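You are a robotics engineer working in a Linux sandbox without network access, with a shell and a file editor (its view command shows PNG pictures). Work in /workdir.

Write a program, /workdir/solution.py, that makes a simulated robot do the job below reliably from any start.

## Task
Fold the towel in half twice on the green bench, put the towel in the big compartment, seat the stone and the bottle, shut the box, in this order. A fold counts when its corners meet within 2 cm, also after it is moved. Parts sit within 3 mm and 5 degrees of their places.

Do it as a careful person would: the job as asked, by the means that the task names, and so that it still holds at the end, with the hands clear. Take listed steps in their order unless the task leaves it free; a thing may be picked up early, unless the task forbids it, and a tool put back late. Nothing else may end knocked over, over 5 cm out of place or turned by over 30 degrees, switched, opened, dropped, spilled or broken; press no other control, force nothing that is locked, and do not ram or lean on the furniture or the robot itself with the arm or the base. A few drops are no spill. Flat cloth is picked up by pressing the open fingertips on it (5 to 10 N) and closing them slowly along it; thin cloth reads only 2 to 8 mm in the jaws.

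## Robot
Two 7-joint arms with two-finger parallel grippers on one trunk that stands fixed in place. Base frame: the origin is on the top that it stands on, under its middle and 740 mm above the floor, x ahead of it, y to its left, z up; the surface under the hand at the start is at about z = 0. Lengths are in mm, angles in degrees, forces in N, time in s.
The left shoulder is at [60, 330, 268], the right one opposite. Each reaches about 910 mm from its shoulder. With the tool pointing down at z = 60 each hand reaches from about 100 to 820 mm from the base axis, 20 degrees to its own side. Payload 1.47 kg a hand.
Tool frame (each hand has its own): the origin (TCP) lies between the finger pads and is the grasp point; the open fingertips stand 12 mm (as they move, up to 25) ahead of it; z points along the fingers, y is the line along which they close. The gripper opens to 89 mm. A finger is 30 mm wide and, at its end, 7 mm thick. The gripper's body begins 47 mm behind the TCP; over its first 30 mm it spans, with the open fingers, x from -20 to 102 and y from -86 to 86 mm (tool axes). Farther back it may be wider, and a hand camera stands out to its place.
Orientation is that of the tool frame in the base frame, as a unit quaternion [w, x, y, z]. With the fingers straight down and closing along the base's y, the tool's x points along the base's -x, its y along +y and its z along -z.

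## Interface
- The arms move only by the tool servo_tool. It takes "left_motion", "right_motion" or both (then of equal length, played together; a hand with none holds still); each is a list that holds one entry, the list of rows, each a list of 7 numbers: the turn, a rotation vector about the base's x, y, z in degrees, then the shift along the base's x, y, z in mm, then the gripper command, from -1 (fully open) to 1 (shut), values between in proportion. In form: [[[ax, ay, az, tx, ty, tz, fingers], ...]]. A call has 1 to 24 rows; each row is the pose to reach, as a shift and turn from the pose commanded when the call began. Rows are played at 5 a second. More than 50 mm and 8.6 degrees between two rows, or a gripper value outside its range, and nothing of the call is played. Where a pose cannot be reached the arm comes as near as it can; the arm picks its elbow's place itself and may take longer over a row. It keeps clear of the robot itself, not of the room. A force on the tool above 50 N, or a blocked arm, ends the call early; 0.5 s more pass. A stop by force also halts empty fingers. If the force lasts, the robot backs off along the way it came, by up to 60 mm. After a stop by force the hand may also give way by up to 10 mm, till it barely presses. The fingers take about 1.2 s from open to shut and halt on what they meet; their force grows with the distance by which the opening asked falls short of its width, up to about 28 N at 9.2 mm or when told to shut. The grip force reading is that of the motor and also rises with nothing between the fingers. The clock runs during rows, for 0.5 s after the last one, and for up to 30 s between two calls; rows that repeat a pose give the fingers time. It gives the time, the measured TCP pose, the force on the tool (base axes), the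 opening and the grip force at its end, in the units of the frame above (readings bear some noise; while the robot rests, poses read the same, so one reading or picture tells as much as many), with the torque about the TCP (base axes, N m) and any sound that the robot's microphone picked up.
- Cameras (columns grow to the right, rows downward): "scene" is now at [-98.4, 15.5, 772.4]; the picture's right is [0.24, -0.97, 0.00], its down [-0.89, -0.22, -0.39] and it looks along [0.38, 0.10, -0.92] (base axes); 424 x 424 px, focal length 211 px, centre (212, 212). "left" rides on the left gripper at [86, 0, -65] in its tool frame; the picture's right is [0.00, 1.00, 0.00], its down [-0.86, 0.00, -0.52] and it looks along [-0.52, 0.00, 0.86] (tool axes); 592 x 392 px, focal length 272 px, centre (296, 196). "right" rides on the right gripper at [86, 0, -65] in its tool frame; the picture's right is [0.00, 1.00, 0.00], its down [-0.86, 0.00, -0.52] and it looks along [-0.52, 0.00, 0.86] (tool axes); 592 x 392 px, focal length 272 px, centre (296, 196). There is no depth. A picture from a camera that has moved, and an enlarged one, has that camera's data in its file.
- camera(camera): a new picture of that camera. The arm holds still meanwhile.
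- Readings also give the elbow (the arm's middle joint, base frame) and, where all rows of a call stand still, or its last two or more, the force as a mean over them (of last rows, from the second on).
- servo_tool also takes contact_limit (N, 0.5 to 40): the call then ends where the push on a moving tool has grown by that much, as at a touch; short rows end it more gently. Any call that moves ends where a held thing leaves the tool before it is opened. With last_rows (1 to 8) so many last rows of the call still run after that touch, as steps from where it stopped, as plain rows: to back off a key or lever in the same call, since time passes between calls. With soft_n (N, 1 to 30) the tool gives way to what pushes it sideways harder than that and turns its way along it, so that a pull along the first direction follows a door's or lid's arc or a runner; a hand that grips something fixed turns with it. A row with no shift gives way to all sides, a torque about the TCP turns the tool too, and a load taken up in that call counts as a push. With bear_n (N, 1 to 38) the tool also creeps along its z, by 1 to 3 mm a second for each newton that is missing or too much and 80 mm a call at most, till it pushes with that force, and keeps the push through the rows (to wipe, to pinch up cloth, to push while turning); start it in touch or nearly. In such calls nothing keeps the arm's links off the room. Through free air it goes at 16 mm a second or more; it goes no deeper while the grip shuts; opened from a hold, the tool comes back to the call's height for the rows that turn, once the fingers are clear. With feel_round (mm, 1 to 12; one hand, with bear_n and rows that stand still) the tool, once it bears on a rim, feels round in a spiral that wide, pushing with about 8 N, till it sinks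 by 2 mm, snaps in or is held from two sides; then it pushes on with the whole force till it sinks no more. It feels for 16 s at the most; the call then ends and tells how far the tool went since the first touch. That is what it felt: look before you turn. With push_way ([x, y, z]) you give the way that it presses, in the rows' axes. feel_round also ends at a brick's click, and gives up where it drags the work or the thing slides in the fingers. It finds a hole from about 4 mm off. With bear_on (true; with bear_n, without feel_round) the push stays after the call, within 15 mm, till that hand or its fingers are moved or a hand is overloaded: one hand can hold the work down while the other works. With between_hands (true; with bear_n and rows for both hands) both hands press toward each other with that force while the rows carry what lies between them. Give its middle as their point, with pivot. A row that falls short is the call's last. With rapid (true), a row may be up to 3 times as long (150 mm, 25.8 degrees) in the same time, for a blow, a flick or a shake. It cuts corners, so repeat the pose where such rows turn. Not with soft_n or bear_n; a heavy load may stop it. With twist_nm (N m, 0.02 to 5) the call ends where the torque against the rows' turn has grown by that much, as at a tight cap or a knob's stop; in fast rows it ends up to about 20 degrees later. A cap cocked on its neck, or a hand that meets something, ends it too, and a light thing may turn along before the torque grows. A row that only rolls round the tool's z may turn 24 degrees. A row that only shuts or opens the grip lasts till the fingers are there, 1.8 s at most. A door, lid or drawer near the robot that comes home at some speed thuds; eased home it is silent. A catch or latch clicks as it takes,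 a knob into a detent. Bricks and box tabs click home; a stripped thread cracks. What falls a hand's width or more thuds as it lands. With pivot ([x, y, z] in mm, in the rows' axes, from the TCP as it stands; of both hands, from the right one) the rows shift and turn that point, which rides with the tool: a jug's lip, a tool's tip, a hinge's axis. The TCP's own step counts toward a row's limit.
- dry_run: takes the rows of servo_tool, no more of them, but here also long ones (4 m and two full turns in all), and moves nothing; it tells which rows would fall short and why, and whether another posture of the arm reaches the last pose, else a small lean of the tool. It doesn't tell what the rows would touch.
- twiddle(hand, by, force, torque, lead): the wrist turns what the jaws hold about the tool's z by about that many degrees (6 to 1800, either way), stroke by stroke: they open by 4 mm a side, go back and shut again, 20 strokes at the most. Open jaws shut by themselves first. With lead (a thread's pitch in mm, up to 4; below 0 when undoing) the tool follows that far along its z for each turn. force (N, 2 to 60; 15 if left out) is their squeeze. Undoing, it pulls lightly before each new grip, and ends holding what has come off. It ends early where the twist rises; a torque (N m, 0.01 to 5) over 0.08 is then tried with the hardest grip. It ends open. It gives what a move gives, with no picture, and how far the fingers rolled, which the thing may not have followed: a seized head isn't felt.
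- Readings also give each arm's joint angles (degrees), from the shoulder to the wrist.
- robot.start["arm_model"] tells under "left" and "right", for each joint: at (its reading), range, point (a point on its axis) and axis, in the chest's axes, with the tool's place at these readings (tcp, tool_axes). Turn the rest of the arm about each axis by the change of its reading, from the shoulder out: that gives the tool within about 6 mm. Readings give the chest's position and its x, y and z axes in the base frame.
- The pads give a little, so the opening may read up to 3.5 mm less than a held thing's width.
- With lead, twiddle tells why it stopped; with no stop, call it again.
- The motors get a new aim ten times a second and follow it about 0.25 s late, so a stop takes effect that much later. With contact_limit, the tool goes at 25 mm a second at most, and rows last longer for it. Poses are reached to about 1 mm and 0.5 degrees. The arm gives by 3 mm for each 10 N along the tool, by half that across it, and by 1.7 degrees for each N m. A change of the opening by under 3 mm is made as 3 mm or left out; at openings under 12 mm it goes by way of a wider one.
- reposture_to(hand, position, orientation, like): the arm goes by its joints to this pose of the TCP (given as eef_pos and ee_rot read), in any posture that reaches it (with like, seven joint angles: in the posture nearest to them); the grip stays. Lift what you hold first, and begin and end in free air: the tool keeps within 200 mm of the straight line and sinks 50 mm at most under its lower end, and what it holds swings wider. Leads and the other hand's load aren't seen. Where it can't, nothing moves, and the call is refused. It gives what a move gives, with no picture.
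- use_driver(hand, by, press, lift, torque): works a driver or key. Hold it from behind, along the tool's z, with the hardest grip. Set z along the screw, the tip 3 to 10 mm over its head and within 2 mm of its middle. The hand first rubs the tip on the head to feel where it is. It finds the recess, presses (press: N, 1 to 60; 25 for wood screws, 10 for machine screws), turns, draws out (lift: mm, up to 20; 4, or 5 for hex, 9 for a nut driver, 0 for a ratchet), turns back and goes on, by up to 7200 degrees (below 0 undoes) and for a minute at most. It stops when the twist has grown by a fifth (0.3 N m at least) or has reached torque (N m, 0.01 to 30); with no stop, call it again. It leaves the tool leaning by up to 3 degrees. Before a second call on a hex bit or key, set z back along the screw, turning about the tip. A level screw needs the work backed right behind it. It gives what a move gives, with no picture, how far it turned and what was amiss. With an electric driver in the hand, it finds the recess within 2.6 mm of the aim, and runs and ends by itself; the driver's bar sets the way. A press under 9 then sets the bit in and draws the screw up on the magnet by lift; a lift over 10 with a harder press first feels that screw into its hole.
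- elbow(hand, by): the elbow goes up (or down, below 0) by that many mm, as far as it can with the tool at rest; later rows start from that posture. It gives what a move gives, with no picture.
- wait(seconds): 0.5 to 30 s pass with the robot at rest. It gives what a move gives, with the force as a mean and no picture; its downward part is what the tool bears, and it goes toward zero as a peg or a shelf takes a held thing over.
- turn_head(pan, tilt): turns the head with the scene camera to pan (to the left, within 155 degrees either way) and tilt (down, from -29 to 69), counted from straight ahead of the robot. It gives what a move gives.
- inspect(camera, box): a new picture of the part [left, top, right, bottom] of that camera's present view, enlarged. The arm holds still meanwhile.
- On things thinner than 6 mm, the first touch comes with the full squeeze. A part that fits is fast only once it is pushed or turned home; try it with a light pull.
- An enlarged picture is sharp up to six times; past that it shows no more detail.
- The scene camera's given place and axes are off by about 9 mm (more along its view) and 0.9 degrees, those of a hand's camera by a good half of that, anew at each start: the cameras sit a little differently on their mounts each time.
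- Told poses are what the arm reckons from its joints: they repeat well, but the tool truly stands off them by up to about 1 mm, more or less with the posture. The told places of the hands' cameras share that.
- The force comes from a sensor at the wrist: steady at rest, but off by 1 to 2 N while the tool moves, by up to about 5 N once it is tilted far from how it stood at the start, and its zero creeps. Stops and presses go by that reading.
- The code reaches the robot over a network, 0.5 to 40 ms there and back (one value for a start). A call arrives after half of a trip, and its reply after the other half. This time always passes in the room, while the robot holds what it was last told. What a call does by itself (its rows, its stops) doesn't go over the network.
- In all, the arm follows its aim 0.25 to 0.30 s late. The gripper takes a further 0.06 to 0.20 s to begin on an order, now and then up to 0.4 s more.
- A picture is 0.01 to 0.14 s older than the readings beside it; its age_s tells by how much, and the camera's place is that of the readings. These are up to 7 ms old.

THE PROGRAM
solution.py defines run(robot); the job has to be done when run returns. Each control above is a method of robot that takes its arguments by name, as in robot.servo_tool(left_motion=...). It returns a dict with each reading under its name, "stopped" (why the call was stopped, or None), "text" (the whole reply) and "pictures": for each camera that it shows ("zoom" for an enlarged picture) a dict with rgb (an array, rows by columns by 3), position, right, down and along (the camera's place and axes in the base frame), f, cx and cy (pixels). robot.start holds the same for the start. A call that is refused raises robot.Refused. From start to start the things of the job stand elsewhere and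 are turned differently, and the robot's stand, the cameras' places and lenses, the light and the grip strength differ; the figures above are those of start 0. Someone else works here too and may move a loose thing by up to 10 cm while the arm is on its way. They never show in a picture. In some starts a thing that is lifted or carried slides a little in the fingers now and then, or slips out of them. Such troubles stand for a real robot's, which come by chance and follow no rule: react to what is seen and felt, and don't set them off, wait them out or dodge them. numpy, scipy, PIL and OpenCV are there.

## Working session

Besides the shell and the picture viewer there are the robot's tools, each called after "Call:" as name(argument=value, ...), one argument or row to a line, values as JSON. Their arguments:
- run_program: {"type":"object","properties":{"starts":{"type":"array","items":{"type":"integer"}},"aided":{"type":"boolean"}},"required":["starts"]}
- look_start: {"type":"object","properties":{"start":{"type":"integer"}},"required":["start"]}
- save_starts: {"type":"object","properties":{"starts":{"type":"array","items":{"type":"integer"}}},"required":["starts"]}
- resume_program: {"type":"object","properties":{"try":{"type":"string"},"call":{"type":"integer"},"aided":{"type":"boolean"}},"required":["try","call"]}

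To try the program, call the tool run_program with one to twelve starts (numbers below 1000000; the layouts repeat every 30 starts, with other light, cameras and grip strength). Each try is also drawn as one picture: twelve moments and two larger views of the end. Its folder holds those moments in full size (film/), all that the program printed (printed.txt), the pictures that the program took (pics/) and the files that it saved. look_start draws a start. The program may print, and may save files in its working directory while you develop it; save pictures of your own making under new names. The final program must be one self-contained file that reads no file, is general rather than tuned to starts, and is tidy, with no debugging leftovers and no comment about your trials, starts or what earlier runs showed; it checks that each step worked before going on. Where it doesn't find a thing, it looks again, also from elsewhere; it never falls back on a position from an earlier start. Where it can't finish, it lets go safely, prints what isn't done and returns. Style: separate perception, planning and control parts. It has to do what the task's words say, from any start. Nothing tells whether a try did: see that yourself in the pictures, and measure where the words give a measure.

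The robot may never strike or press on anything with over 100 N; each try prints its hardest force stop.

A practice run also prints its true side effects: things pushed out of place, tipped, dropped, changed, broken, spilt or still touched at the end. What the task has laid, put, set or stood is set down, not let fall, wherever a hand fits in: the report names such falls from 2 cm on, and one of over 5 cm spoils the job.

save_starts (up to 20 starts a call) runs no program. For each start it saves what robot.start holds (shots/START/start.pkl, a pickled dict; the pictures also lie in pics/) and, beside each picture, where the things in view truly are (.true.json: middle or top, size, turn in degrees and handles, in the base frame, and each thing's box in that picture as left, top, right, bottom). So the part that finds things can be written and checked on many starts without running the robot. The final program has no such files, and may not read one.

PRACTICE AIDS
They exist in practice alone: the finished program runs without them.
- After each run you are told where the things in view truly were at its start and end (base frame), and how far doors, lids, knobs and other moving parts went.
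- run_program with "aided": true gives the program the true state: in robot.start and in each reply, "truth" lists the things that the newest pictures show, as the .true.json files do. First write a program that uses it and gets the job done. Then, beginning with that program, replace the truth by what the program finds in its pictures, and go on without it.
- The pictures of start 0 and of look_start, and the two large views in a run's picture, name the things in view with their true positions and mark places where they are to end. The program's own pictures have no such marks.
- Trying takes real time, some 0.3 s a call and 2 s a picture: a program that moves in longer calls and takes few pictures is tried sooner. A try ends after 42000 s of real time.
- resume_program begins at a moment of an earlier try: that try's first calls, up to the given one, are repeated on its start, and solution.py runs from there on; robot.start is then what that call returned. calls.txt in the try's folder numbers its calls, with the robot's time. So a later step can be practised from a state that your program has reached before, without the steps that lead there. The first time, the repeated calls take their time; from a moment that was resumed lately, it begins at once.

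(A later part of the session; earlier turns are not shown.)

View /workdir/dev/m.png

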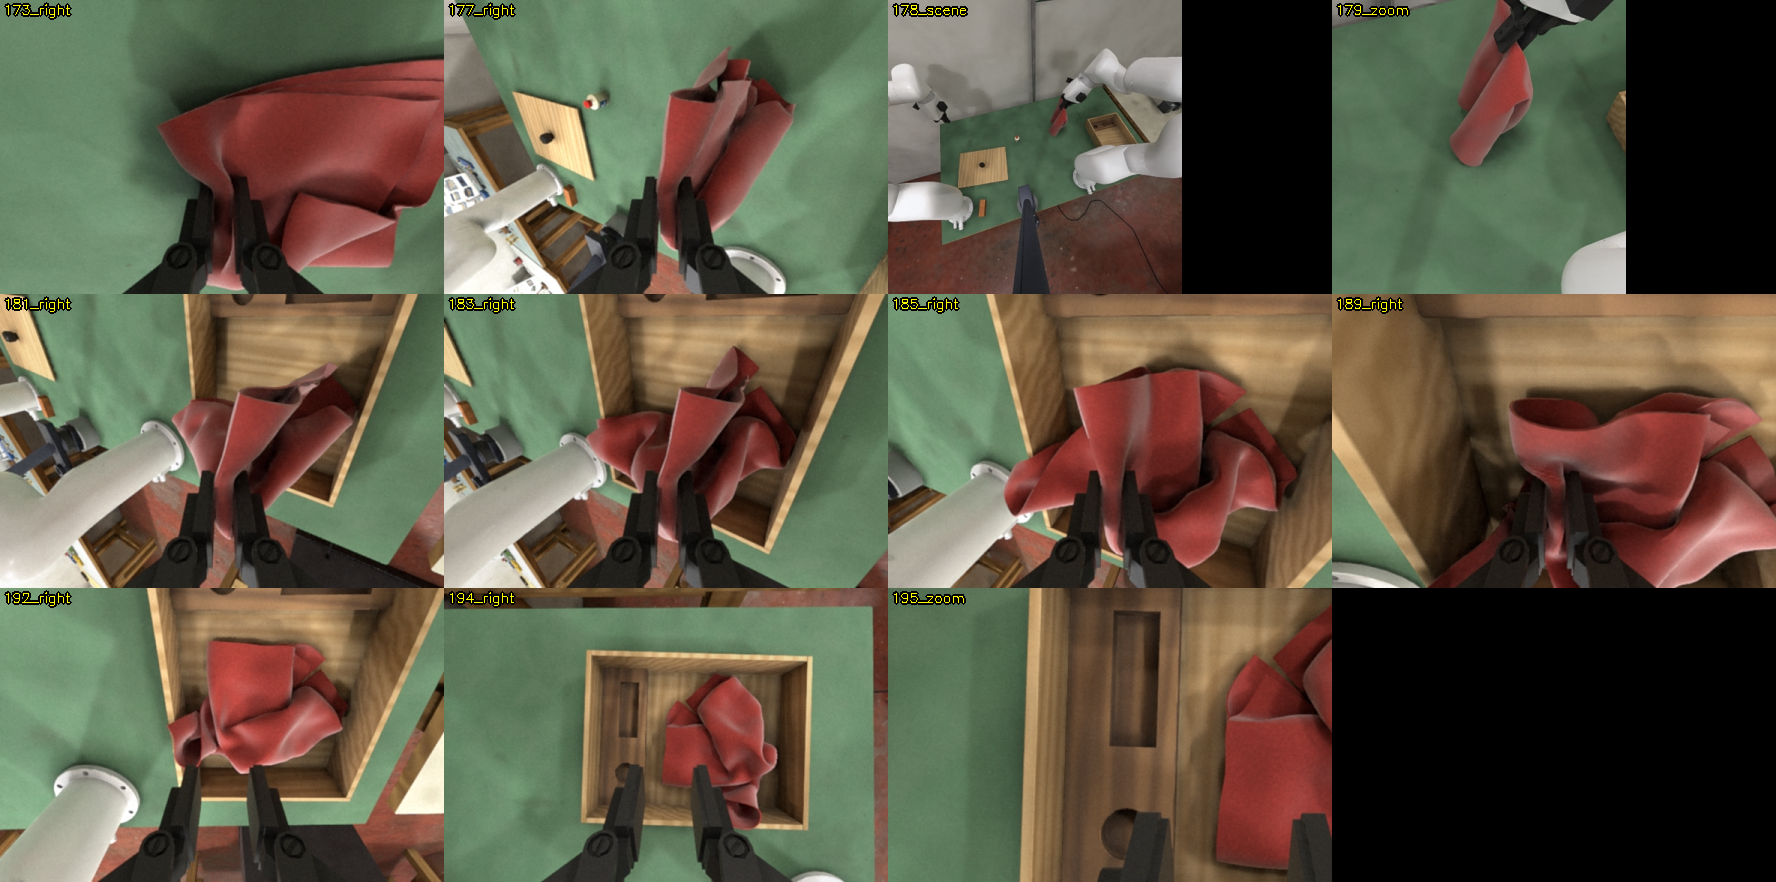

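```bash
cd /workdir; ls; ls src dev runs; wc -l src/*.py dev/*.py; cat src/a_head.py src/b_view.py
```

```text
dev
pics
runs
shots
solution.py
src
start0
dev:
__pycache__
build.py
colors.py
iklog.pkl
iktest.py
last.sh
lib.py
m.png
maps.png
maps.py
mont.py
space.py
survey.py
survey0.png
survey1.png
towels.png
truth.py
xl2.py
xlib.py

runs:
002_start1
003_start0
004_start0
005_start0
006_start4
007_start4
008_start0
009_start0
010_start7
011_start19
012_start19
013_start19
014_start19
015_start19
016_start19
017_start19
018_start19
019_start19
020_start19
021_start19
022_start19
023_start19
024_start19
025_start19
026_start19
027_start19

src:
a_head.py
b_view.py
e_arm.py
f_route.py
h_control.py
  137 src/a_head.py
   96 src/b_view.py
  145 src/e_arm.py
   66 src/f_route.py
   93 src/h_control.py
    6 dev/build.py
   21 dev/colors.py
   38 dev/iktest.py
  537 dev/lib.py
   30 dev/maps.py
   15 dev/mont.py
   17 dev/space.py
   17 dev/survey.py
   10 dev/truth.py
   94 dev/xl2.py
  106 dev/xlib.py
 1428 total
"""Fold the towel twice, pack the cleaning kit and shut its box.

Lengths are in mm and angles in degrees, in the robot's base frame, unless a name says otherwise.
The file has four parts: perception (pictures to poses), planning (poses to motions),
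control (motions to robot calls) and the job, which ties them together step by step.
"""
import itertools
from dataclasses import dataclass, field, replace

import cv2
import numpy as np
from scipy import ndimage
from scipy.optimize import least_squares
from scipy.spatial.transform import Rotation

HANDS = ("left", "right")
UP = np.array([0.0, 0.0, 1.0])


class Trouble(Exception):
    """A step did not work out; the caller may look again and retry."""


# ======================================================================================
# Geometry shared by all parts
# ======================================================================================

def other(hand):
    return HANDS[hand == "left"]


def unit(vector):
    vector = np.asarray(vector, float)
    return vector / np.maximum(np.linalg.norm(vector, axis=-1, keepdims=True), 1e-9)


def norm(vector):
    return np.linalg.norm(vector, axis=-1)


def heading(vector):
    vector = np.asarray(vector, float)
    return np.degrees(np.arctan2(vector[..., 1], vector[..., 0]))


def direction(angle):
    angle = np.radians(angle)
    return np.stack([np.cos(angle), np.sin(angle)], -1)


def left_of(vector):
    vector = np.asarray(vector, float)
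    return np.stack([-vector[..., 1], vector[..., 0]], -1)


def wrap(angle, period=360.0):
    return (angle + period / 2) % period - period / 2


def at_height(xy, z):
    xy = np.asarray(xy, float)[..., :2]
    return np.concatenate([xy, np.broadcast_to(z, xy.shape[:-1])[..., None]], -1)


def turn(axis, angle):
    """Rotation matrices about the axis 0, 1 or 2, for one angle or an array of angles."""
    angle = np.radians(angle)
    i, j = (axis + 1) % 3, (axis + 2) % 3
    matrix = np.zeros(np.shape(angle) + (3, 3))
    matrix[..., axis, axis] = 1.0
    matrix[..., i, i] = matrix[..., j, j] = np.cos(angle)
    matrix[..., j, i] = np.sin(angle)
    matrix[..., i, j] = -matrix[..., j, i]
    return matrix


def turn_vector(matrix):
    return Rotation.from_matrix(matrix).as_rotvec(degrees=True)


def turn_matrix(vector):
    return Rotation.from_rotvec(vector, degrees=True).as_matrix()


FINGERS_DOWN = np.diag([-1.0, 1.0, -1.0])


def tool_axes(yaw, pitch=0.0, roll=0.0):
    """Fingers down with the camera on the side opposite to `yaw`; a positive pitch leans the wrist that way too."""
    return turn(2, yaw) @ turn(1, pitch) @ turn(0, roll) @ FINGERS_DOWN


@dataclass
class Pose:
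    point: np.ndarray
    axes: np.ndarray

    def shifted(self, shift):
        return Pose(self.point + shift, self.axes)

    def at(self, z):
        return Pose(at_height(self.point, z), self.axes)

    def outward(self, local):
        return self.point + np.asarray(local, float) @ self.axes.T

    def inward(self, points):
        return (np.asarray(points, float) - self.point) @ self.axes

    def angles(self):
        return Rotation.from_matrix(self.axes @ FINGERS_DOWN).as_euler("ZYX", degrees=True)


@dataclass
class Rect:
    """A rectangle on the bench, with its first side along `yaw`."""
    centre: np.ndarray
    yaw: float
    size: tuple
    height: float = 0.0

    def outward(self, local):
        local = np.asarray(local, float)
        along = direction(self.yaw)
        return self.centre + local[..., :1] * along + local[..., 1:2] * left_of(along)

    def inward(self, points):
        along = direction(self.yaw)
        return (np.asarray(points, float)[..., :2] - self.centre) @ np.stack([along, left_of(along)], 1)

    def corners(self):
        return self.outward(np.array([[1, 1], [-1, 1], [-1, -1], [1, -1]]) * np.array(self.size) / 2)

    def distance(self, points):
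        """Signed distance from the outline, negative inside."""
        over = np.abs(self.inward(points)) - np.array(self.size) / 2
        return norm(np.maximum(over, 0)) + np.minimum(over.max(-1), 0)


# ======================================================================================
# Perception: cameras and colours
# ======================================================================================

class View:
    """One picture with its camera. `mount` corrects the told camera pose: a shift and a turn in its own axes."""

    def __init__(self, name, picture, mount, bench_tint=None):
        self.name = name
        self.rgb = np.asarray(picture["rgb"], np.float32)
        self.focal = float(picture["f"])
        self.middle = np.array([picture["cx"], picture["cy"]], float) - 0.5
        axes = np.array([picture["right"], picture["down"], picture["along"]], float).T
        self.told = Pose(np.array(picture["position"], float), Rotation.from_matrix(axes).as_matrix())
        self.correct(mount)
        logs = np.log(cv2.GaussianBlur(self.rgb, (0, 0), 0.6) + 4.0)
        colours = np.stack([logs[..., 0] - logs[..., 1], logs[..., 1] - logs[..., 2], logs.mean(-1)], -1)
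        self.bench_tint = self._bench_tint(colours, bench_tint)
        self.colours = colours - self.bench_tint

    @staticmethod
    def _bench_tint(colours, earlier):
        green = (colours[..., 0] < -0.15) & (colours[..., 1] > 0.08) & (colours[..., 1] < 0.45) & (colours[..., 2] > 3.5)
        if green.mean() > 0.03:
            return np.median(colours[green], axis=0)
        return np.array([-0.28, 0.27, 4.6], np.float32) if earlier is None else earlier

    def correct(self, mount):
        self.pose = Pose(self.told.outward(mount[:3]), self.told.axes @ turn_matrix(mount[3:]))

    def project(self, points):
        local = self.pose.inward(points)
        depth = np.where(local[..., 2:] > 1.0, local[..., 2:], 1e-3)
        return self.middle + self.focal * local[..., :2] / depth

    def rays(self, pixels):
        flat = (np.asarray(pixels, float) - self.middle) / self.focal
        return unit(np.concatenate([flat, np.ones(flat.shape[:-1] + (1,))], -1) @ self.pose.axes.T)

    def on_plane(self, pixels, z):
        rays = self.rays(pixels)
        return self.pose.point + rays * (z - self.pose.point[2]) / np.minimum(rays[..., 2:], -1e-3)

    def holds(self, pixels, border=1.0):
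        size = np.array(self.rgb.shape[1::-1]) - 1
        return ((pixels >= border) & (pixels <= size - border)).all(-1)

    def sample(self, image, pixels, outside=0.0):
        pixels = np.clip(pixels, -1e4, 1e4).astype(np.float32)
        sheet = pixels.reshape(-1, pixels.shape[-2], 2)
        values = cv2.remap(np.asarray(image, np.float32), sheet, None, cv2.INTER_LINEAR,
                           borderMode=cv2.BORDER_CONSTANT, borderValue=(outside,) * 3)
        return values.reshape(pixels.shape[:-1] + np.shape(image)[2:])

    def pixel_size(self, point):
        return self.pose.inward(point)[..., 2] / self.focal

    def material(self, name):
        """Mask of a material, told by its colour against that of the bench top."""
        red, yellow, light = np.moveaxis(self.colours, -1, 0)
        if name == "bench":
            return (red < 0.14) & (np.abs(yellow) < 0.2)
        if name == "towel":
            return (red > 0.42) & (yellow < -0.04 + 0.1 * (red - 0.9).clip(0)) & (light > -1.7)
        if name == "wood":
            return (red > 0.3) & (red < 0.62) & (yellow > -0.02) & (light > -1.0)
        if name == "stone":
            return (red > 0.58) & (yellow > 0.09) & (light > -1.2)
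        if name == "dark":
            return (light < -0.75) & (red > 0.1) & (red < 0.5)
        return (red > 0.14) & (red < 0.44) & (yellow < 0.03) & (light > -0.1)


class Grid:
    """Square cells on a level plane, for looking at the bench from straight above."""

    def __init__(self, centre, half_size, cell):
        self.cell = cell
        self.origin = np.asarray(centre, float)[:2] - half_size
        counts = np.ceil(2 * np.broadcast_to(half_size, 2) / cell).astype(int) + 1
        self.points = self.place(np.stack(np.meshgrid(np.arange(counts[0]), np.arange(counts[1])), -1))

    def place(self, cells):
        return self.origin + np.asarray(cells, float) * self.cell

    def cells(self, points):
        return (np.asarray(points, float)[..., :2] - self.origin) / self.cell

    def show(self, view, image, z, outside=0.0):
        return view.sample(image, view.project(at_height(self.points, z)), outside)

    def read(self, image, points, outside=0.0):
        cells = self.cells(points)
        return ndimage.map_coordinates(np.asarray(image, float), [cells[..., 1], cells[..., 0]], order=1, cval=outside)
```

```bash
cd /workdir; cat src/e_arm.py src/f_route.py src/h_control.py
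```

```text
# ======================================================================================
# Planning: the arms and the room
# ======================================================================================

SHOULDER = {"left": np.array([60.0, 330.0, 268.0]), "right": np.array([60.0, -330.0, 268.0])}
JOINT_SIGNS = {"left": np.array([-1, 1, -1, 1, -1, 1, -1]), "right": np.ones(7)}
JOINT_LOW = np.array([-175, -116, -175, -3, -175, -95, -175])
JOINT_HIGH = np.array([175, 118, 175, 181, 175, 178, 175])
LINKS = np.array([[0, 0, 0], [0, 0, 0], [52.5, 0, 293], [-77.5, 0, 342.5], [0, 0, 0], [-76, 0, 97], [0, 0, 150]])
FULL_OPENING = 89.0
# Spheres round the links: joint, place in that joint's axes, radius.
ARM_SPHERES = [(1, (0, 55, 0), 55), (1, (0, -55, 0), 55), (1, (0, 0, 100), 80), (1, (0, 0, 200), 58),
               (2, (52, 50, 293), 50), (2, (52, -50, 293), 50), (2, (15, 0, 260), 58),
               (3, (-77, 0, 60), 58), (3, (-77, 0, 150), 48), (3, (-77, 0, 240), 55),
               (5, (0, 35, 0), 44), (5, (0, -35, 0), 44), (5, (-76, 0, 0), 42), (5, (-76, 0, 60), 42),
               (6, (0, 14, 30), 40), (6, (0, -14, 30), 40), (6, (0, 25, 76), 29), (6, (0, -25, 76), 29),
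               (6, (-86, 0, 85), 22), (6, (42, 0, 53), 22), (6, (0, 0, 125), 20), (6, (0, 0, 158), 17)]
SPHERE_JOINTS = np.array([sphere[0] for sphere in ARM_SPHERES])
SPHERE_PLACES = np.array([sphere[1] for sphere in ARM_SPHERES], float)
SPHERE_RADII = np.array([sphere[2] for sphere in ARM_SPHERES], float)
BEYOND_ELBOW = SPHERE_JOINTS >= 3
# The fixed parts of the robot, as upright or leaning rods: foot, head, radius.
POSTS = [((60, 330, 0), (60, 330, 268), 50), ((60, -330, 0), (60, -330, 268), 50),
         ((0, 0, 0), (0, 0, 30), 46), ((0, 0, 60), (-162, 0, 730), 24)]
FEET = [(np.array([60.0, 330.0]), 64.0), (np.array([60.0, -330.0]), 64.0), (np.array([0.0, 0.0]), 46.0),
        (np.array([-15.0, 330.0]), 25.0), (np.array([-15.0, -330.0]), 25.0)]


def tip_length(opening):
    """How far the fingertips stand ahead of the tool's origin."""
    return 25.0 - 13.0 * (max(opening - 20.0, 0.0) / 69.0) ** 2


def gripper_points(opening):
    """Points on the skin of the fingers, their linkage, the gripper's body and its camera, in tool axes."""
    tip, half = tip_length(opening), opening / 2
    side = [(14, half + 6, tip), (15, half + 12.5, tip - 10), (15, half + 12.5, tip - 28), (15, half + 15, tip - 45),
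            (12, half + 30, tip - 54), (12, 50 + 0.4 * opening, -38), (26, 50, -47), (26, 0, -47)]
    points = [(x * sx, y * sy, z) for x, y, z in side for sx in (-1, 0, 1) for sy in (-1, 1)]
    return np.array(points + [(x, y, -49) for x in (70, 102) for y in (-16, 16)], float)


def arm_chain(hand, joints):
    """Origins and axes of the seven joints, and the tool's pose, for any array of postures."""
    joints = np.asarray(joints, float)
    origin, frame = np.broadcast_to(SHOULDER[hand], joints.shape[:-1] + (3,)), np.eye(3)
    origins, frames = [], []
    for index in range(7):
        frame = frame @ turn(2 - index % 2, joints[..., index])
        origins.append(origin)
        frames.append(frame)
        origin = origin + frame @ LINKS[index]
    return np.stack(origins, -2), np.stack(frames, -3), Pose(origin, frame * [-1, -1, 1])


def arm_spheres(hand, joints):
    origins, frames, _ = arm_chain(hand, joints)
    return origins[..., SPHERE_JOINTS, :] + (frames[..., SPHERE_JOINTS, :, :] @ SPHERE_PLACES[..., None])[..., 0]


def upright_posture(hand, pose):
    """Joint angles with the elbow straight up for any array of poses; NaN where the arm is too short."""
    point = np.asarray(pose.point, float)
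    ahead = np.broadcast_to(pose.axes[..., 2], point.shape)
    flange = point - 247.0 * ahead - SHOULDER[hand]
    upper, lower = norm(LINKS[2]), norm(LINKS[3])
    forearm = flange * [1, 1, 0]
    with np.errstate(invalid="ignore"):
        for last in [False] * 7 + [True]:
            wrist = flange - 76.0 * unit(forearm - ahead * (forearm * ahead).sum(-1, keepdims=True))
            span = norm(wrist)
            cosines = np.stack([(upper ** 2 + span ** 2 - lower ** 2) / (2 * upper * span),
                                (lower ** 2 + span ** 2 - upper ** 2) / (2 * lower * span)])
            bends = np.degrees(np.arccos(cosines if last else cosines.clip(-1, 1)))
            slope = np.degrees(np.arctan2(norm(wrist[..., :2]), wrist[..., 2]))
            swing, lift, reach = heading(wrist), slope - bends[0] - 10.16, slope + bends[1] + 12.75
            frame = turn(2, swing) @ turn(1, reach)
            forearm = frame[..., 2]
        rest = np.swapaxes(frame, -1, -2) @ (pose.axes * [-1, -1, 1])
        joints = np.stack([swing, lift, 0 * swing, reach - lift, heading(rest[..., 2]),
                           np.degrees(np.arccos(rest[..., 2, 2].clip(-1, 1))), heading(rest[..., 2, :] * [-1, 1, 1])], -1)
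        return np.where(norm(arm_chain(hand, joints)[2].point - point)[..., None] < 1.0, joints, np.nan)


def follow(hand, joints, poses):
    """The postures that the arm goes through along rows: it moves its joints as little as it can."""
    joints, postures = np.array(joints, float), []
    for pose in poses:
        for _ in range(3):
            origins, frames, tool = arm_chain(hand, joints)
            axes = np.array([frames[index][:, 2 - index % 2] for index in range(7)])
            jacobian = np.vstack([np.cross(axes, tool.point - origins).T / 1000, axes.T])
            error = np.r_[(pose.point - tool.point) / 1000, np.radians(turn_vector(pose.axes @ tool.axes.T))]
            step = jacobian.T @ np.linalg.solve(jacobian @ jacobian.T + 1e-5 * np.eye(6), error)
            joints = joints + np.degrees(step.clip(-0.3, 0.3))
        reached = norm(arm_chain(hand, joints)[2].point - pose.point) < 3.0
        postures.append(joints if reached else joints * np.nan)
    return np.array(postures)


def joint_slack(joints):
    return np.nan_to_num(np.minimum(joints - JOINT_LOW, JOINT_HIGH - joints).min(-1), nan=-90.0)


def arms_gap(left_joints, right_joints):
    left, right = arm_spheres("left", left_joints), arm_spheres("right", right_joints)
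    gaps = norm(left[..., :, None, :] - right[..., None, :, :]) - SPHERE_RADII[:, None] - SPHERE_RADII
    return np.nan_to_num(gaps.min((-1, -2)), nan=-99.0)


def room_gap(hand, joints, walls):
    """Least distance of the arm from the walls (point, inward normal) and from the robot's fixed parts."""
    spheres = arm_spheres(hand, joints)
    gaps = [((spheres[..., :2] - point) @ normal - SPHERE_RADII).min(-1) for point, normal in walls]
    for foot, head, radius in POSTS:
        rod = np.subtract(head, foot)
        own = norm(np.subtract(head, SHOULDER[hand])) < 1
        chosen = SPHERE_JOINTS >= 5 if own else SPHERE_JOINTS >= 0
        offsets = spheres[..., chosen, :] - foot
        along = (offsets @ rod / (rod @ rod)).clip(0, 1)[..., None]
        gaps.append((norm(offsets - along * rod) - radius - SPHERE_RADII[chosen]).min(-1))
    return np.nan_to_num(np.min(gaps, axis=0), nan=-99.0)


def things_gap(pose, opening, things):
    """Least distance of the gripper from the things on the bench, which are upright prisms."""
    points = pose.point[..., None, :] + gripper_points(opening) @ np.swapaxes(pose.axes, -1, -2)
    gap = np.full(points.shape[:-2], 999.0)
    for thing in things:
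        gap = np.minimum(gap, np.maximum(thing.distance(points), points[..., 2] - thing.height).min(-1))
    return gap


def straight(start, goal, step=45.0, count=None):
    """Poses on the straight way from `start` (left out) to `goal`."""
    shift, twist = goal.point - start.point, turn_vector(goal.axes @ start.axes.T)
    count = count or int(max(1, np.ceil(norm(shift) / step), np.ceil(norm(twist) / 8.0)))
    return [Pose(start.point + shift * part, turn_matrix(twist * part) @ start.axes)
            for part in np.arange(1, count + 1) / count]


def stack(poses):
    return Pose(np.array([pose.point for pose in poses]), np.array([pose.axes for pose in poses]))


@dataclass
class Room:
    """What the arms have to keep clear of: walls as (point, inward normal) and named things on the bench."""
    bench: Rect = None
    walls: list = field(default_factory=list)
    things: dict = field(default_factory=dict)

    def without(self, *names):
        return replace(self, things={name: thing for name, thing in self.things.items() if name not in names})

    def with_thing(self, name, thing):
        return replace(self, things={**self.things, name: thing})


def posture_gap(hand, joints, room, other_joints=None, opening=FULL_OPENING, load=0.0):
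    """Least distance of a travelling arm from everything; `load` is how far a held thing hangs under the fingers."""
    tool = arm_chain(hand, joints)[2].shifted(-load * UP)
    lowest = (tool.point[..., None, :] + gripper_points(opening) @ np.swapaxes(tool.axes, -1, -2))[..., 2].min(-1)
    gaps = [room_gap(hand, joints, room.walls), things_gap(tool, opening, room.things.values()), lowest]
    if other_joints is not None:
        gaps.append(arms_gap(*((joints, other_joints) if hand == "left" else (other_joints, joints))))
    return np.nan_to_num(np.min(gaps, axis=0), nan=-99.0)


def tucked_posture(hand, swing, radius, height, wrist):
    point = at_height(SHOULDER[hand][:2] + radius * direction(swing), height)
    joints = upright_posture(hand, Pose(point, tool_axes(swing + 180)))
    joints[[0, 6]] = swing, wrist
    return joints


def leg_is_plain(hand, postures):
    """Whether the tool stays so near its straight line that the arm takes this leg as it is."""
    points = arm_chain(hand, postures)[2].point
    line = points[-1] - points[0]
    along = ((points - points[0]) @ line / max(line @ line, 1.0)).clip(0, 1)[:, None]
    sag = min(points[0, 2], points[-1, 2]) - points[:, 2].min()
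    return norm(points - points[0] - along * line).max() < 160.0 and sag < 35.0


def find_route(hand, start, goal, gap_of):
    """Postures to pass on the way to `goal` so that `gap_of` stays wide, or None."""
    wanted = min(35.0, gap_of(start) - 3.0, gap_of(goal) - 3.0)
    routes = [[]]
    for parts in ([0.5], [0.0], [1.0], [0.0, 1.0], [0.25, 0.75], [0.0, 0.5, 1.0], [0.0, 0.33, 0.67, 1.0]):
        for radius, height in itertools.product((430, 340, 260, 210), (180, 300, 420)):
            between = [start + (goal - start) * part for part in parts]
            routes.append([tucked_posture(hand, joints[0], radius, height, joints[6]) for joints in between])
    routes = [[start, *route, goal] for route in routes]
    best, best_gap = None, min(8.0, wanted)
    for route in sorted(routes, key=lambda route: (np.abs(np.diff(route, axis=0)).max(1) + 35).sum()):
        legs = [np.linspace(a, b, int(np.abs(b - a)[:6].max() / 3 + abs(b[6] - a[6]) / 12) + 3)
                for a, b in zip(route, route[1:])]
        gap = gap_of(np.concatenate(legs)).min()
        if gap > best_gap - 1e-6 and all(leg_is_plain(hand, leg) for leg in legs):
            best, best_gap = route[1:], gap
            if gap >= wanted:
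                break
    return best


def resting_posture(hand):
    side = 1 if hand == "left" else -1
    return tucked_posture(hand, side * 55.0, 320.0, 260.0, 0.0)


# ======================================================================================
# Control
# ======================================================================================

class Slipped(Trouble):
    """What a hand held has left it."""


class Arms:
    """Moves the arms and keeps the last readings and the commanded poses."""

    ROWS_PER_CALL = 21

    def __init__(self, robot):
        self.robot = robot
        self.reply = robot.start
        self.aim = {hand: self.pose(hand) for hand in HANDS}
        self.opening = {hand: min(self.width(hand) + 0.1, FULL_OPENING) for hand in HANDS}

    def pose(self, hand):
        w, x, y, z = self.reply[f"{hand}_ee_rot"]
        return Pose(np.array(self.reply[f"{hand}_eef_pos"], float), Rotation.from_quat([x, y, z, w]).as_matrix())

    def joints(self, hand):
        return np.array(self.reply[f"{hand}_joint angles"], float) * JOINT_SIGNS[hand]

    def width(self, hand):
        return float(self.reply[f"{hand}_grip_width"])

    def force(self, hand):
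        return np.array(self.reply[f"{hand}_wrist_force"], float)

    def _rows(self, hand, poses, openings):
        aim = self.aim[hand]
        return [[[float(value) for value in (*turn_vector(pose.axes @ aim.axes.T), *(pose.point - aim.point),
                                             np.clip(1 - 2 * opening / FULL_OPENING, -1, 1))]
                 for pose, opening in zip(poses, openings)]]

    def play(self, paths, openings=None, **options):
        """Plays a list of poses for each given hand. Returns whether a touch that was asked for ended it."""
        count = max(len(path) for path in paths.values())
        paths = {hand: list(path) + [path[-1]] * (count - len(path)) for hand, path in paths.items()}
        grips = {hand: np.broadcast_to((openings or self.opening)[hand], count) for hand in paths}
        for first in range(0, count, self.ROWS_PER_CALL):
            part = slice(first, first + self.ROWS_PER_CALL)
            motions = {f"{hand}_motion": self._rows(hand, paths[hand][part], grips[hand][part]) for hand in paths}
            try:
                self.reply = self.robot.servo_tool(**motions, **options)
            except self.robot.Refused as refusal:
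                raise Trouble(f"a move was refused: {refusal}")
            stopped = self.reply["stopped"] or ""
            fell_short = "out of reach" in self.reply["text"]
            for hand in paths:
                self.opening[hand] = float(grips[hand][part][-1])
                goal, pose = paths[hand][part][-1], self.pose(hand)
                lost = stopped or fell_short or "bear_n" in options or "soft_n" in options
                self.aim[hand] = pose if lost else goal
            if "as much as was asked" in stopped:
                return True
            if stopped or fell_short:
                raise (Slipped if "left the" in stopped or "slip" in stopped else Trouble)(stopped or "out of reach")
        return False

    def move(self, goals, step=45.0, settle=0, **options):
        """Takes the given hands on straight ways to their goals, all arriving together."""
        count = max(len(straight(self.aim[hand], goal, step)) for hand, goal in goals.items())
        return self.play({hand: straight(self.aim[hand], goal, count=count) + [goal] * settle
                          for hand, goal in goals.items()}, **options)

    def shift(self, hand, shift, **options):
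        return self.move({hand: self.aim[hand].shifted(shift)}, **options)

    def grip(self, openings, rows=1):
        ramps = {hand: np.linspace(self.opening[hand], opening, rows + 1)[1:] for hand, opening in openings.items()}
        self.play({hand: [self.aim[hand]] * rows for hand in openings}, ramps)

    def reposture(self, hand, joints):
        pose = arm_chain(hand, joints)[2]
        x, y, z, w = Rotation.from_matrix(pose.axes).as_quat()
        try:
            self.reply = self.robot.reposture_to(hand=hand, position=pose.point.tolist(), orientation=[w, x, y, z],
                                                 like=(joints * JOINT_SIGNS[hand]).tolist())
        except self.robot.Refused as refusal:
            raise Trouble(f"a posture was refused: {refusal}")
        arrived = norm(self.pose(hand).point - pose.point) < 4.0
        self.aim[hand] = pose if arrived else self.pose(hand)
        if self.reply["stopped"] or not arrived:
            raise Trouble(self.reply["stopped"] or "the arm did not reach its posture")

    def wait(self, seconds):
        self.reply = self.robot.wait(seconds=seconds)
```

```bash
cd /workdir; cat dev/xl2.py; cat solution.py; cat dev/build.py dev/last.sh dev/truth.py
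```

```text
"""Experiment helpers on top of lib."""
from lib import *
import time,pickle,os
np.set_printoptions(precision=1,suppress=True,linewidth=200)
KNOWN=('time','left_','right_','chest','head','left joints','right joints')
class X(Arms):
    def __init__(s,r,start):
        super().__init__(r); s.n=0; s.t0=time.time()
        from truth import things_of,rect_of
        th=things_of(start); b=rect_of(th['green bench']); u=left_of(direction(b.yaw)); u=u*np.sign(u[0])
        s.room=Room(b,[(b.centre+u*325,-u)] if b.centre[0]>235 else [(b.centre-u*325,u)],{k:rect_of(t) for k,t in th.items() if k not in('towel','green bench')})
    def say(s,tag,hands=HANDS):
        print(f"[{tag}] t{s.reply['time']} real {time.time()-s.t0:.0f}",*[f"{h[0]}:{s.pose(h).point} F{s.force(h)} w{s.width(h)} g{s.reply[h+'_gripper_force']}" for h in hands],[l for l in s.reply['text'].split('\n') if not l.startswith(KNOWN)])
    def look(s,cam,box=None):
        r=s.robot.inspect(camera=cam,box=box) if box else s.robot.camera(camera=cam)
        s.truth={t['name']:t for t in r.get('truth',[])}
        return View(cam,r['pictures']['zoom' if box else cam],np.zeros(6))
    def scene(s,c,half=260):
        if not hasattr(s,'sv'): s.sv=s.look('scene')
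        px=s.sv.project(at_height(np.array(c)+half*np.array([[1,1],[1,-1],[-1,1],[-1,-1]]),0.)); lo,hi=px.min(0),px.max(0)
        m=(lo+hi)/2; h=(hi-lo).max()/2
        return s.look('scene',[int(m[0]-h),int(m[1]-h),int(m[0]+h),int(m[1]+h)])
    def towel(s,tag=''):
        t=s.truth.get('towel')
        if t: print('   towel',tag,t['own_corners'],'open',t['lies_open'],'top',t['top_z'],{k:v for k,v in t.items() if k not in ('name','centre','corners','own_corners','lies_open','top_z','box')}); return np.array(t['own_corners'])
    def travel(s,h,pose):
        q=upright_posture(h,pose); assert joint_slack(q)>0,(h,pose.point,pose.angles(),q)
        s.go(h,q)
    def go(s,h,q):
        g=lambda j:posture_gap(h,j,s.room,s.joints(other(h)),s.opening[h])
        assert g(q)>0,('goal gap',g(q))
        r=find_route(h,s.joints(h),q,g); assert r is not None
        for j in r: s.reposture(h,j)
    def standby(s,h): s.go(h,resting_posture(h))
    def above(s,h,xy,z=380,pitch=20,yaw=None):
        for yw in ([yaw] if yaw is not None else heading(np.array(xy)-SHOULDER[h][:2])+np.array([180,140,220,100,260])):
            A=tool_axes(yw,pitch); cam=A@[86,0,-65]; al=A@[-.518,0,.855]
            p=at_height(xy,0.)-al*(z/-al[2])-cam
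            q=upright_posture(h,Pose(p,A))
            if joint_slack(q)>3 and room_gap(h,q,s.room.walls)>15: break
        s.travel(h,Pose(p,A)); return s.look(h)
    def pinch_pose(s,xy,yaw,lean=0,w=40,roll=0):
        A=tool_axes(yaw,lean,roll); return Pose(at_height(xy,15*abs(np.sin(np.radians(lean))))-A[:,2]*tip_length(w),A)
    def pinch(s,goals,w=40,force=7,n=5,hover=True):
        if hover:
            for h,p in goals.items(): s.travel(h,p.shifted(UP*75))
        for h in goals: s.opening[h]=w
        s.move({h:p.shifted(UP*9) for h,p in goals.items()},step=20,settle=2)
        for h,p in goals.items():
            s.move({h:p.shifted(-UP*4)},step=5,contact_limit=3)
            s.play({h:[s.aim[h]]*(n+3)},{h:np.r_[w,np.linspace(w,0,n+1),0]},bear_n=force); s.say('pinch',[h])
            s.shift(h,UP*3)
    def carry(s,fn,n,settle=0):
        P=[fn(u) for u in np.r_[np.arange(1,n+1)/n,np.ones(settle)]]
        s.play({h:[p[h] for p in P] for h in P[0]})
def outline(view,centre,half=330,z=1.5):
    g=Grid(centre,half,1.0); m=g.show(view,view.material('towel'),z)>0.5
    m=cv2.morphologyEx(m.astype(np.uint8),cv2.MORPH_CLOSE,np.ones((3,3),np.uint8))
    c=max(cv2.findContours(m,cv2.RETR_EXTERNAL,cv2.CHAIN_APPROX_NONE)[0],key=cv2.contourArea)[:,0]
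    p=ndimage.gaussian_filter1d(g.place(c),1.5,axis=0,mode='wrap')
    if (p[:,0]*np.roll(p[:,1],-1)-p[:,1]*np.roll(p[:,0],-1)).sum()<0: p=p[::-1]
    return p
def edges_at(p,c,n=60):
    i=norm(p-c[:2]).argmin(); k=np.arange(-15,16); j=(i+k)%len(p)
    sc=norm(p[j]-(p[(j+20)%len(p)]+p[(j-20)%len(p)])/2); i=j[sc.argmax()]
    return p[i],unit(p[(i+n)%len(p)]-p[i]),unit(p[(i-n)%len(p)]-p[i]),i
def yaw_cam(d): return heading(-np.asarray(d))
def pair(m,a,sep,lean):
    u=direction(a); U=at_height(u,0.)
    return {'left':Pose(np.array(m)+U*sep/2,tool_axes(yaw_cam(u),lean)),'right':Pose(np.array(m)-U*sep/2,tool_axes(yaw_cam(-u),lean))}
def pair_to(x,m,a,sep,lean,step=35,settle=0):
    l,r=x.aim['left'].point,x.aim['right'].point; m0=(l+r)/2; a0=heading(l-r); s0=norm((l-r)[:2]); l0=x.aim['left'].angles()[1]; m=np.array(m,float)
    n=int(max(1,np.ceil((norm(m-m0)+abs(np.radians(a-a0))*sep/2+abs(sep-s0)/2)/step),np.ceil(abs(a-a0)/7),np.ceil(abs(lean-l0)/5)))
    x.carry(lambda u:pair(m0+(m-m0)*u,a0+(a-a0)*u,s0+(sep-s0)*u,l0+(lean-l0)*u),n,settle)
def spread(K,pairs): return [round(float(norm((K[a]-K[b])[:2]))) for a,b in pairs]
def fold_path(p0,p1,z1,peak,n):
    u=np.arange(1,n+1)/n; s=(1-np.cos(np.pi*u))/2*0.6+0.4*u
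    return [at_height(p0[:2]+(p1[:2]-p0[:2])*a,p0[2]+(z1-p0[2])*a+peak*np.sin(np.pi*b)) for a,b in zip(s,u)],s
def pinch2(x,goals,w=44,force=8,n=7,hover=True):
    if hover:
        for h,p in goals.items(): x.travel(h,p.shifted(UP*70))
    for h in goals: x.opening[h]=w
    x.move({h:p.shifted(UP*6) for h,p in goals.items()},step=20,settle=1)
    x.play({h:[x.aim[h]]*(n+5) for h in goals},{h:np.r_[w,w,w,np.linspace(w,0,n+1),0] for h in goals},bear_n=force); x.say('pinch2')
    x.move({h:x.aim[h].shifted(UP*4) for h in goals},settle=1); x.say('up')
def both(x,shifts,**k):
    A=dict(x.aim); return x.play({h:[A[h].shifted(s) for s in shifts] for h in HANDS},**k)
def poly(pts,step):
    pts=np.array(pts,float); L=np.r_[0,np.cumsum(norm(np.diff(pts,axis=0)))]; n=int(np.ceil(L[-1]/step)); t=np.arange(1,n+1)/n*L[-1]
    return np.stack([np.interp(t,L,pts[:,i]) for i in range(pts.shape[1])],1)
def mid(x): return (x.aim['left'].point+x.aim['right'].point)/2
def via(x,pts,step=30,settle=0):
    m=mid(x); P=list(poly([m]+list(pts),step)-m); both(x,P+P[-1:]*settle)
def spread3(K,pairs): return [(K[a]-K[b]) for a,b in pairs]
import sys; sys.path.insert(0,'/workdir/dev')
from xl2 import *
def run(robot):
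    x=X(robot,19); x.room.things.pop('dropper bottle'); h='right'
    x.shift(h,[0,60,60]); v=x.look(h); K=x.towel()
    b=unit([-0.076,-1]); u=left_of(b); p=outline(v,[400,-270],z=6.); A=np.array([458,-354.])
    q=p[(np.abs((p-A)@u+40)<15)]; s4=((q-A)@b).min(); print('S4',s4)
    g=A-65*u+b*(s4+17)
    pinch2(x,{h:x.pinch_pose(g,yaw_cam(u),0,50,5)},w=50,n=1); x.look(h); K=x.towel(); print(K-K.mean(0))
    def T(xy,z,roll,yaw=yaw_cam(u)):
        ax=tool_axes(yaw,0,roll); return Pose(at_height(xy,float(z))-25*ax[:,2],ax)
    x.move({h:T(g+b*30,90,-15)},step=20); x.move({h:T(g+b*70,200,-30)},step=25); x.look(h); x.scene(g+b*70,170); K=x.towel(); print(K-K.mean(0)); x.say('hang',[h])
    b=direction(-89); u=left_of(b); C=np.array([224,-575.])+u*10; y=yaw_cam(u)
    x.move({h:T(C+b*30,200,-30,y)},step=30,settle=3); x.look(h); K=x.towel()
    x.move({h:T(C+b*30,135,-30,y)},step=15); x.look(h); K=x.towel()
    x.move({h:T(C-b*15,85,-22,y)},step=12); x.look(h); K=x.towel()
    x.move({h:T(C-b*44,45,-5,y)},step=12); x.move({h:T(C-b*48,16,0,y)},step=10); x.look(h); K=x.towel(); x.say('in',[h])
    x.grip({h:28}); x.shift(h,UP*130,step=25); x.look(h); K=x.towel(); print(K-K.mean(0))
    v=x.above(h,[290,-575],300,pitch=31); c=v.project([350,-574,30]); x.look(h,[int(c[0]-120),int(c[1]-80),int(c[0]+120),int(c[1]+80)]); print(x.truth)
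import glob,sys
src=''.join(open(f).read() for f in sorted(glob.glob('/workdir/src/[a-z]_*.py')))
open('/workdir/dev/lib.py','w').write(src)
if len(sys.argv)>1:
    extra='' if sys.argv[1]=='final' else ''.join('\n\n'+open(f).read() for f in sys.argv[1:])
    open('/workdir/solution.py','w').write(src+extra)
#!/bin/bash
# montage of the last run's pictures: last.sh COUNT [COLS] [WxH]
cd /workdir; r=$(ls -d runs/*_start* | tail -1); echo $r
python3 dev/mont.py ${2:-3} ${3:-592x392} $(ls $r/pics/*.png | tail -$1)
from lib import *
import json
def things_of(s):
    th={}
    for c in ['scene','left','right']:
        for t in json.load(open(f'/workdir/shots/{s}/pics/000_{c}.true.json'))['things']: th[t['name']]=t
    return th
def rect_of(t):
    if 'top' in t: return Rect(np.array(t['top'][:2]),t['yaw'],tuple(t['size']))
    return Rect(np.array(t['centre'][:2]),t['yaw'],tuple(t['size'][:2]),t['size'][2])
```

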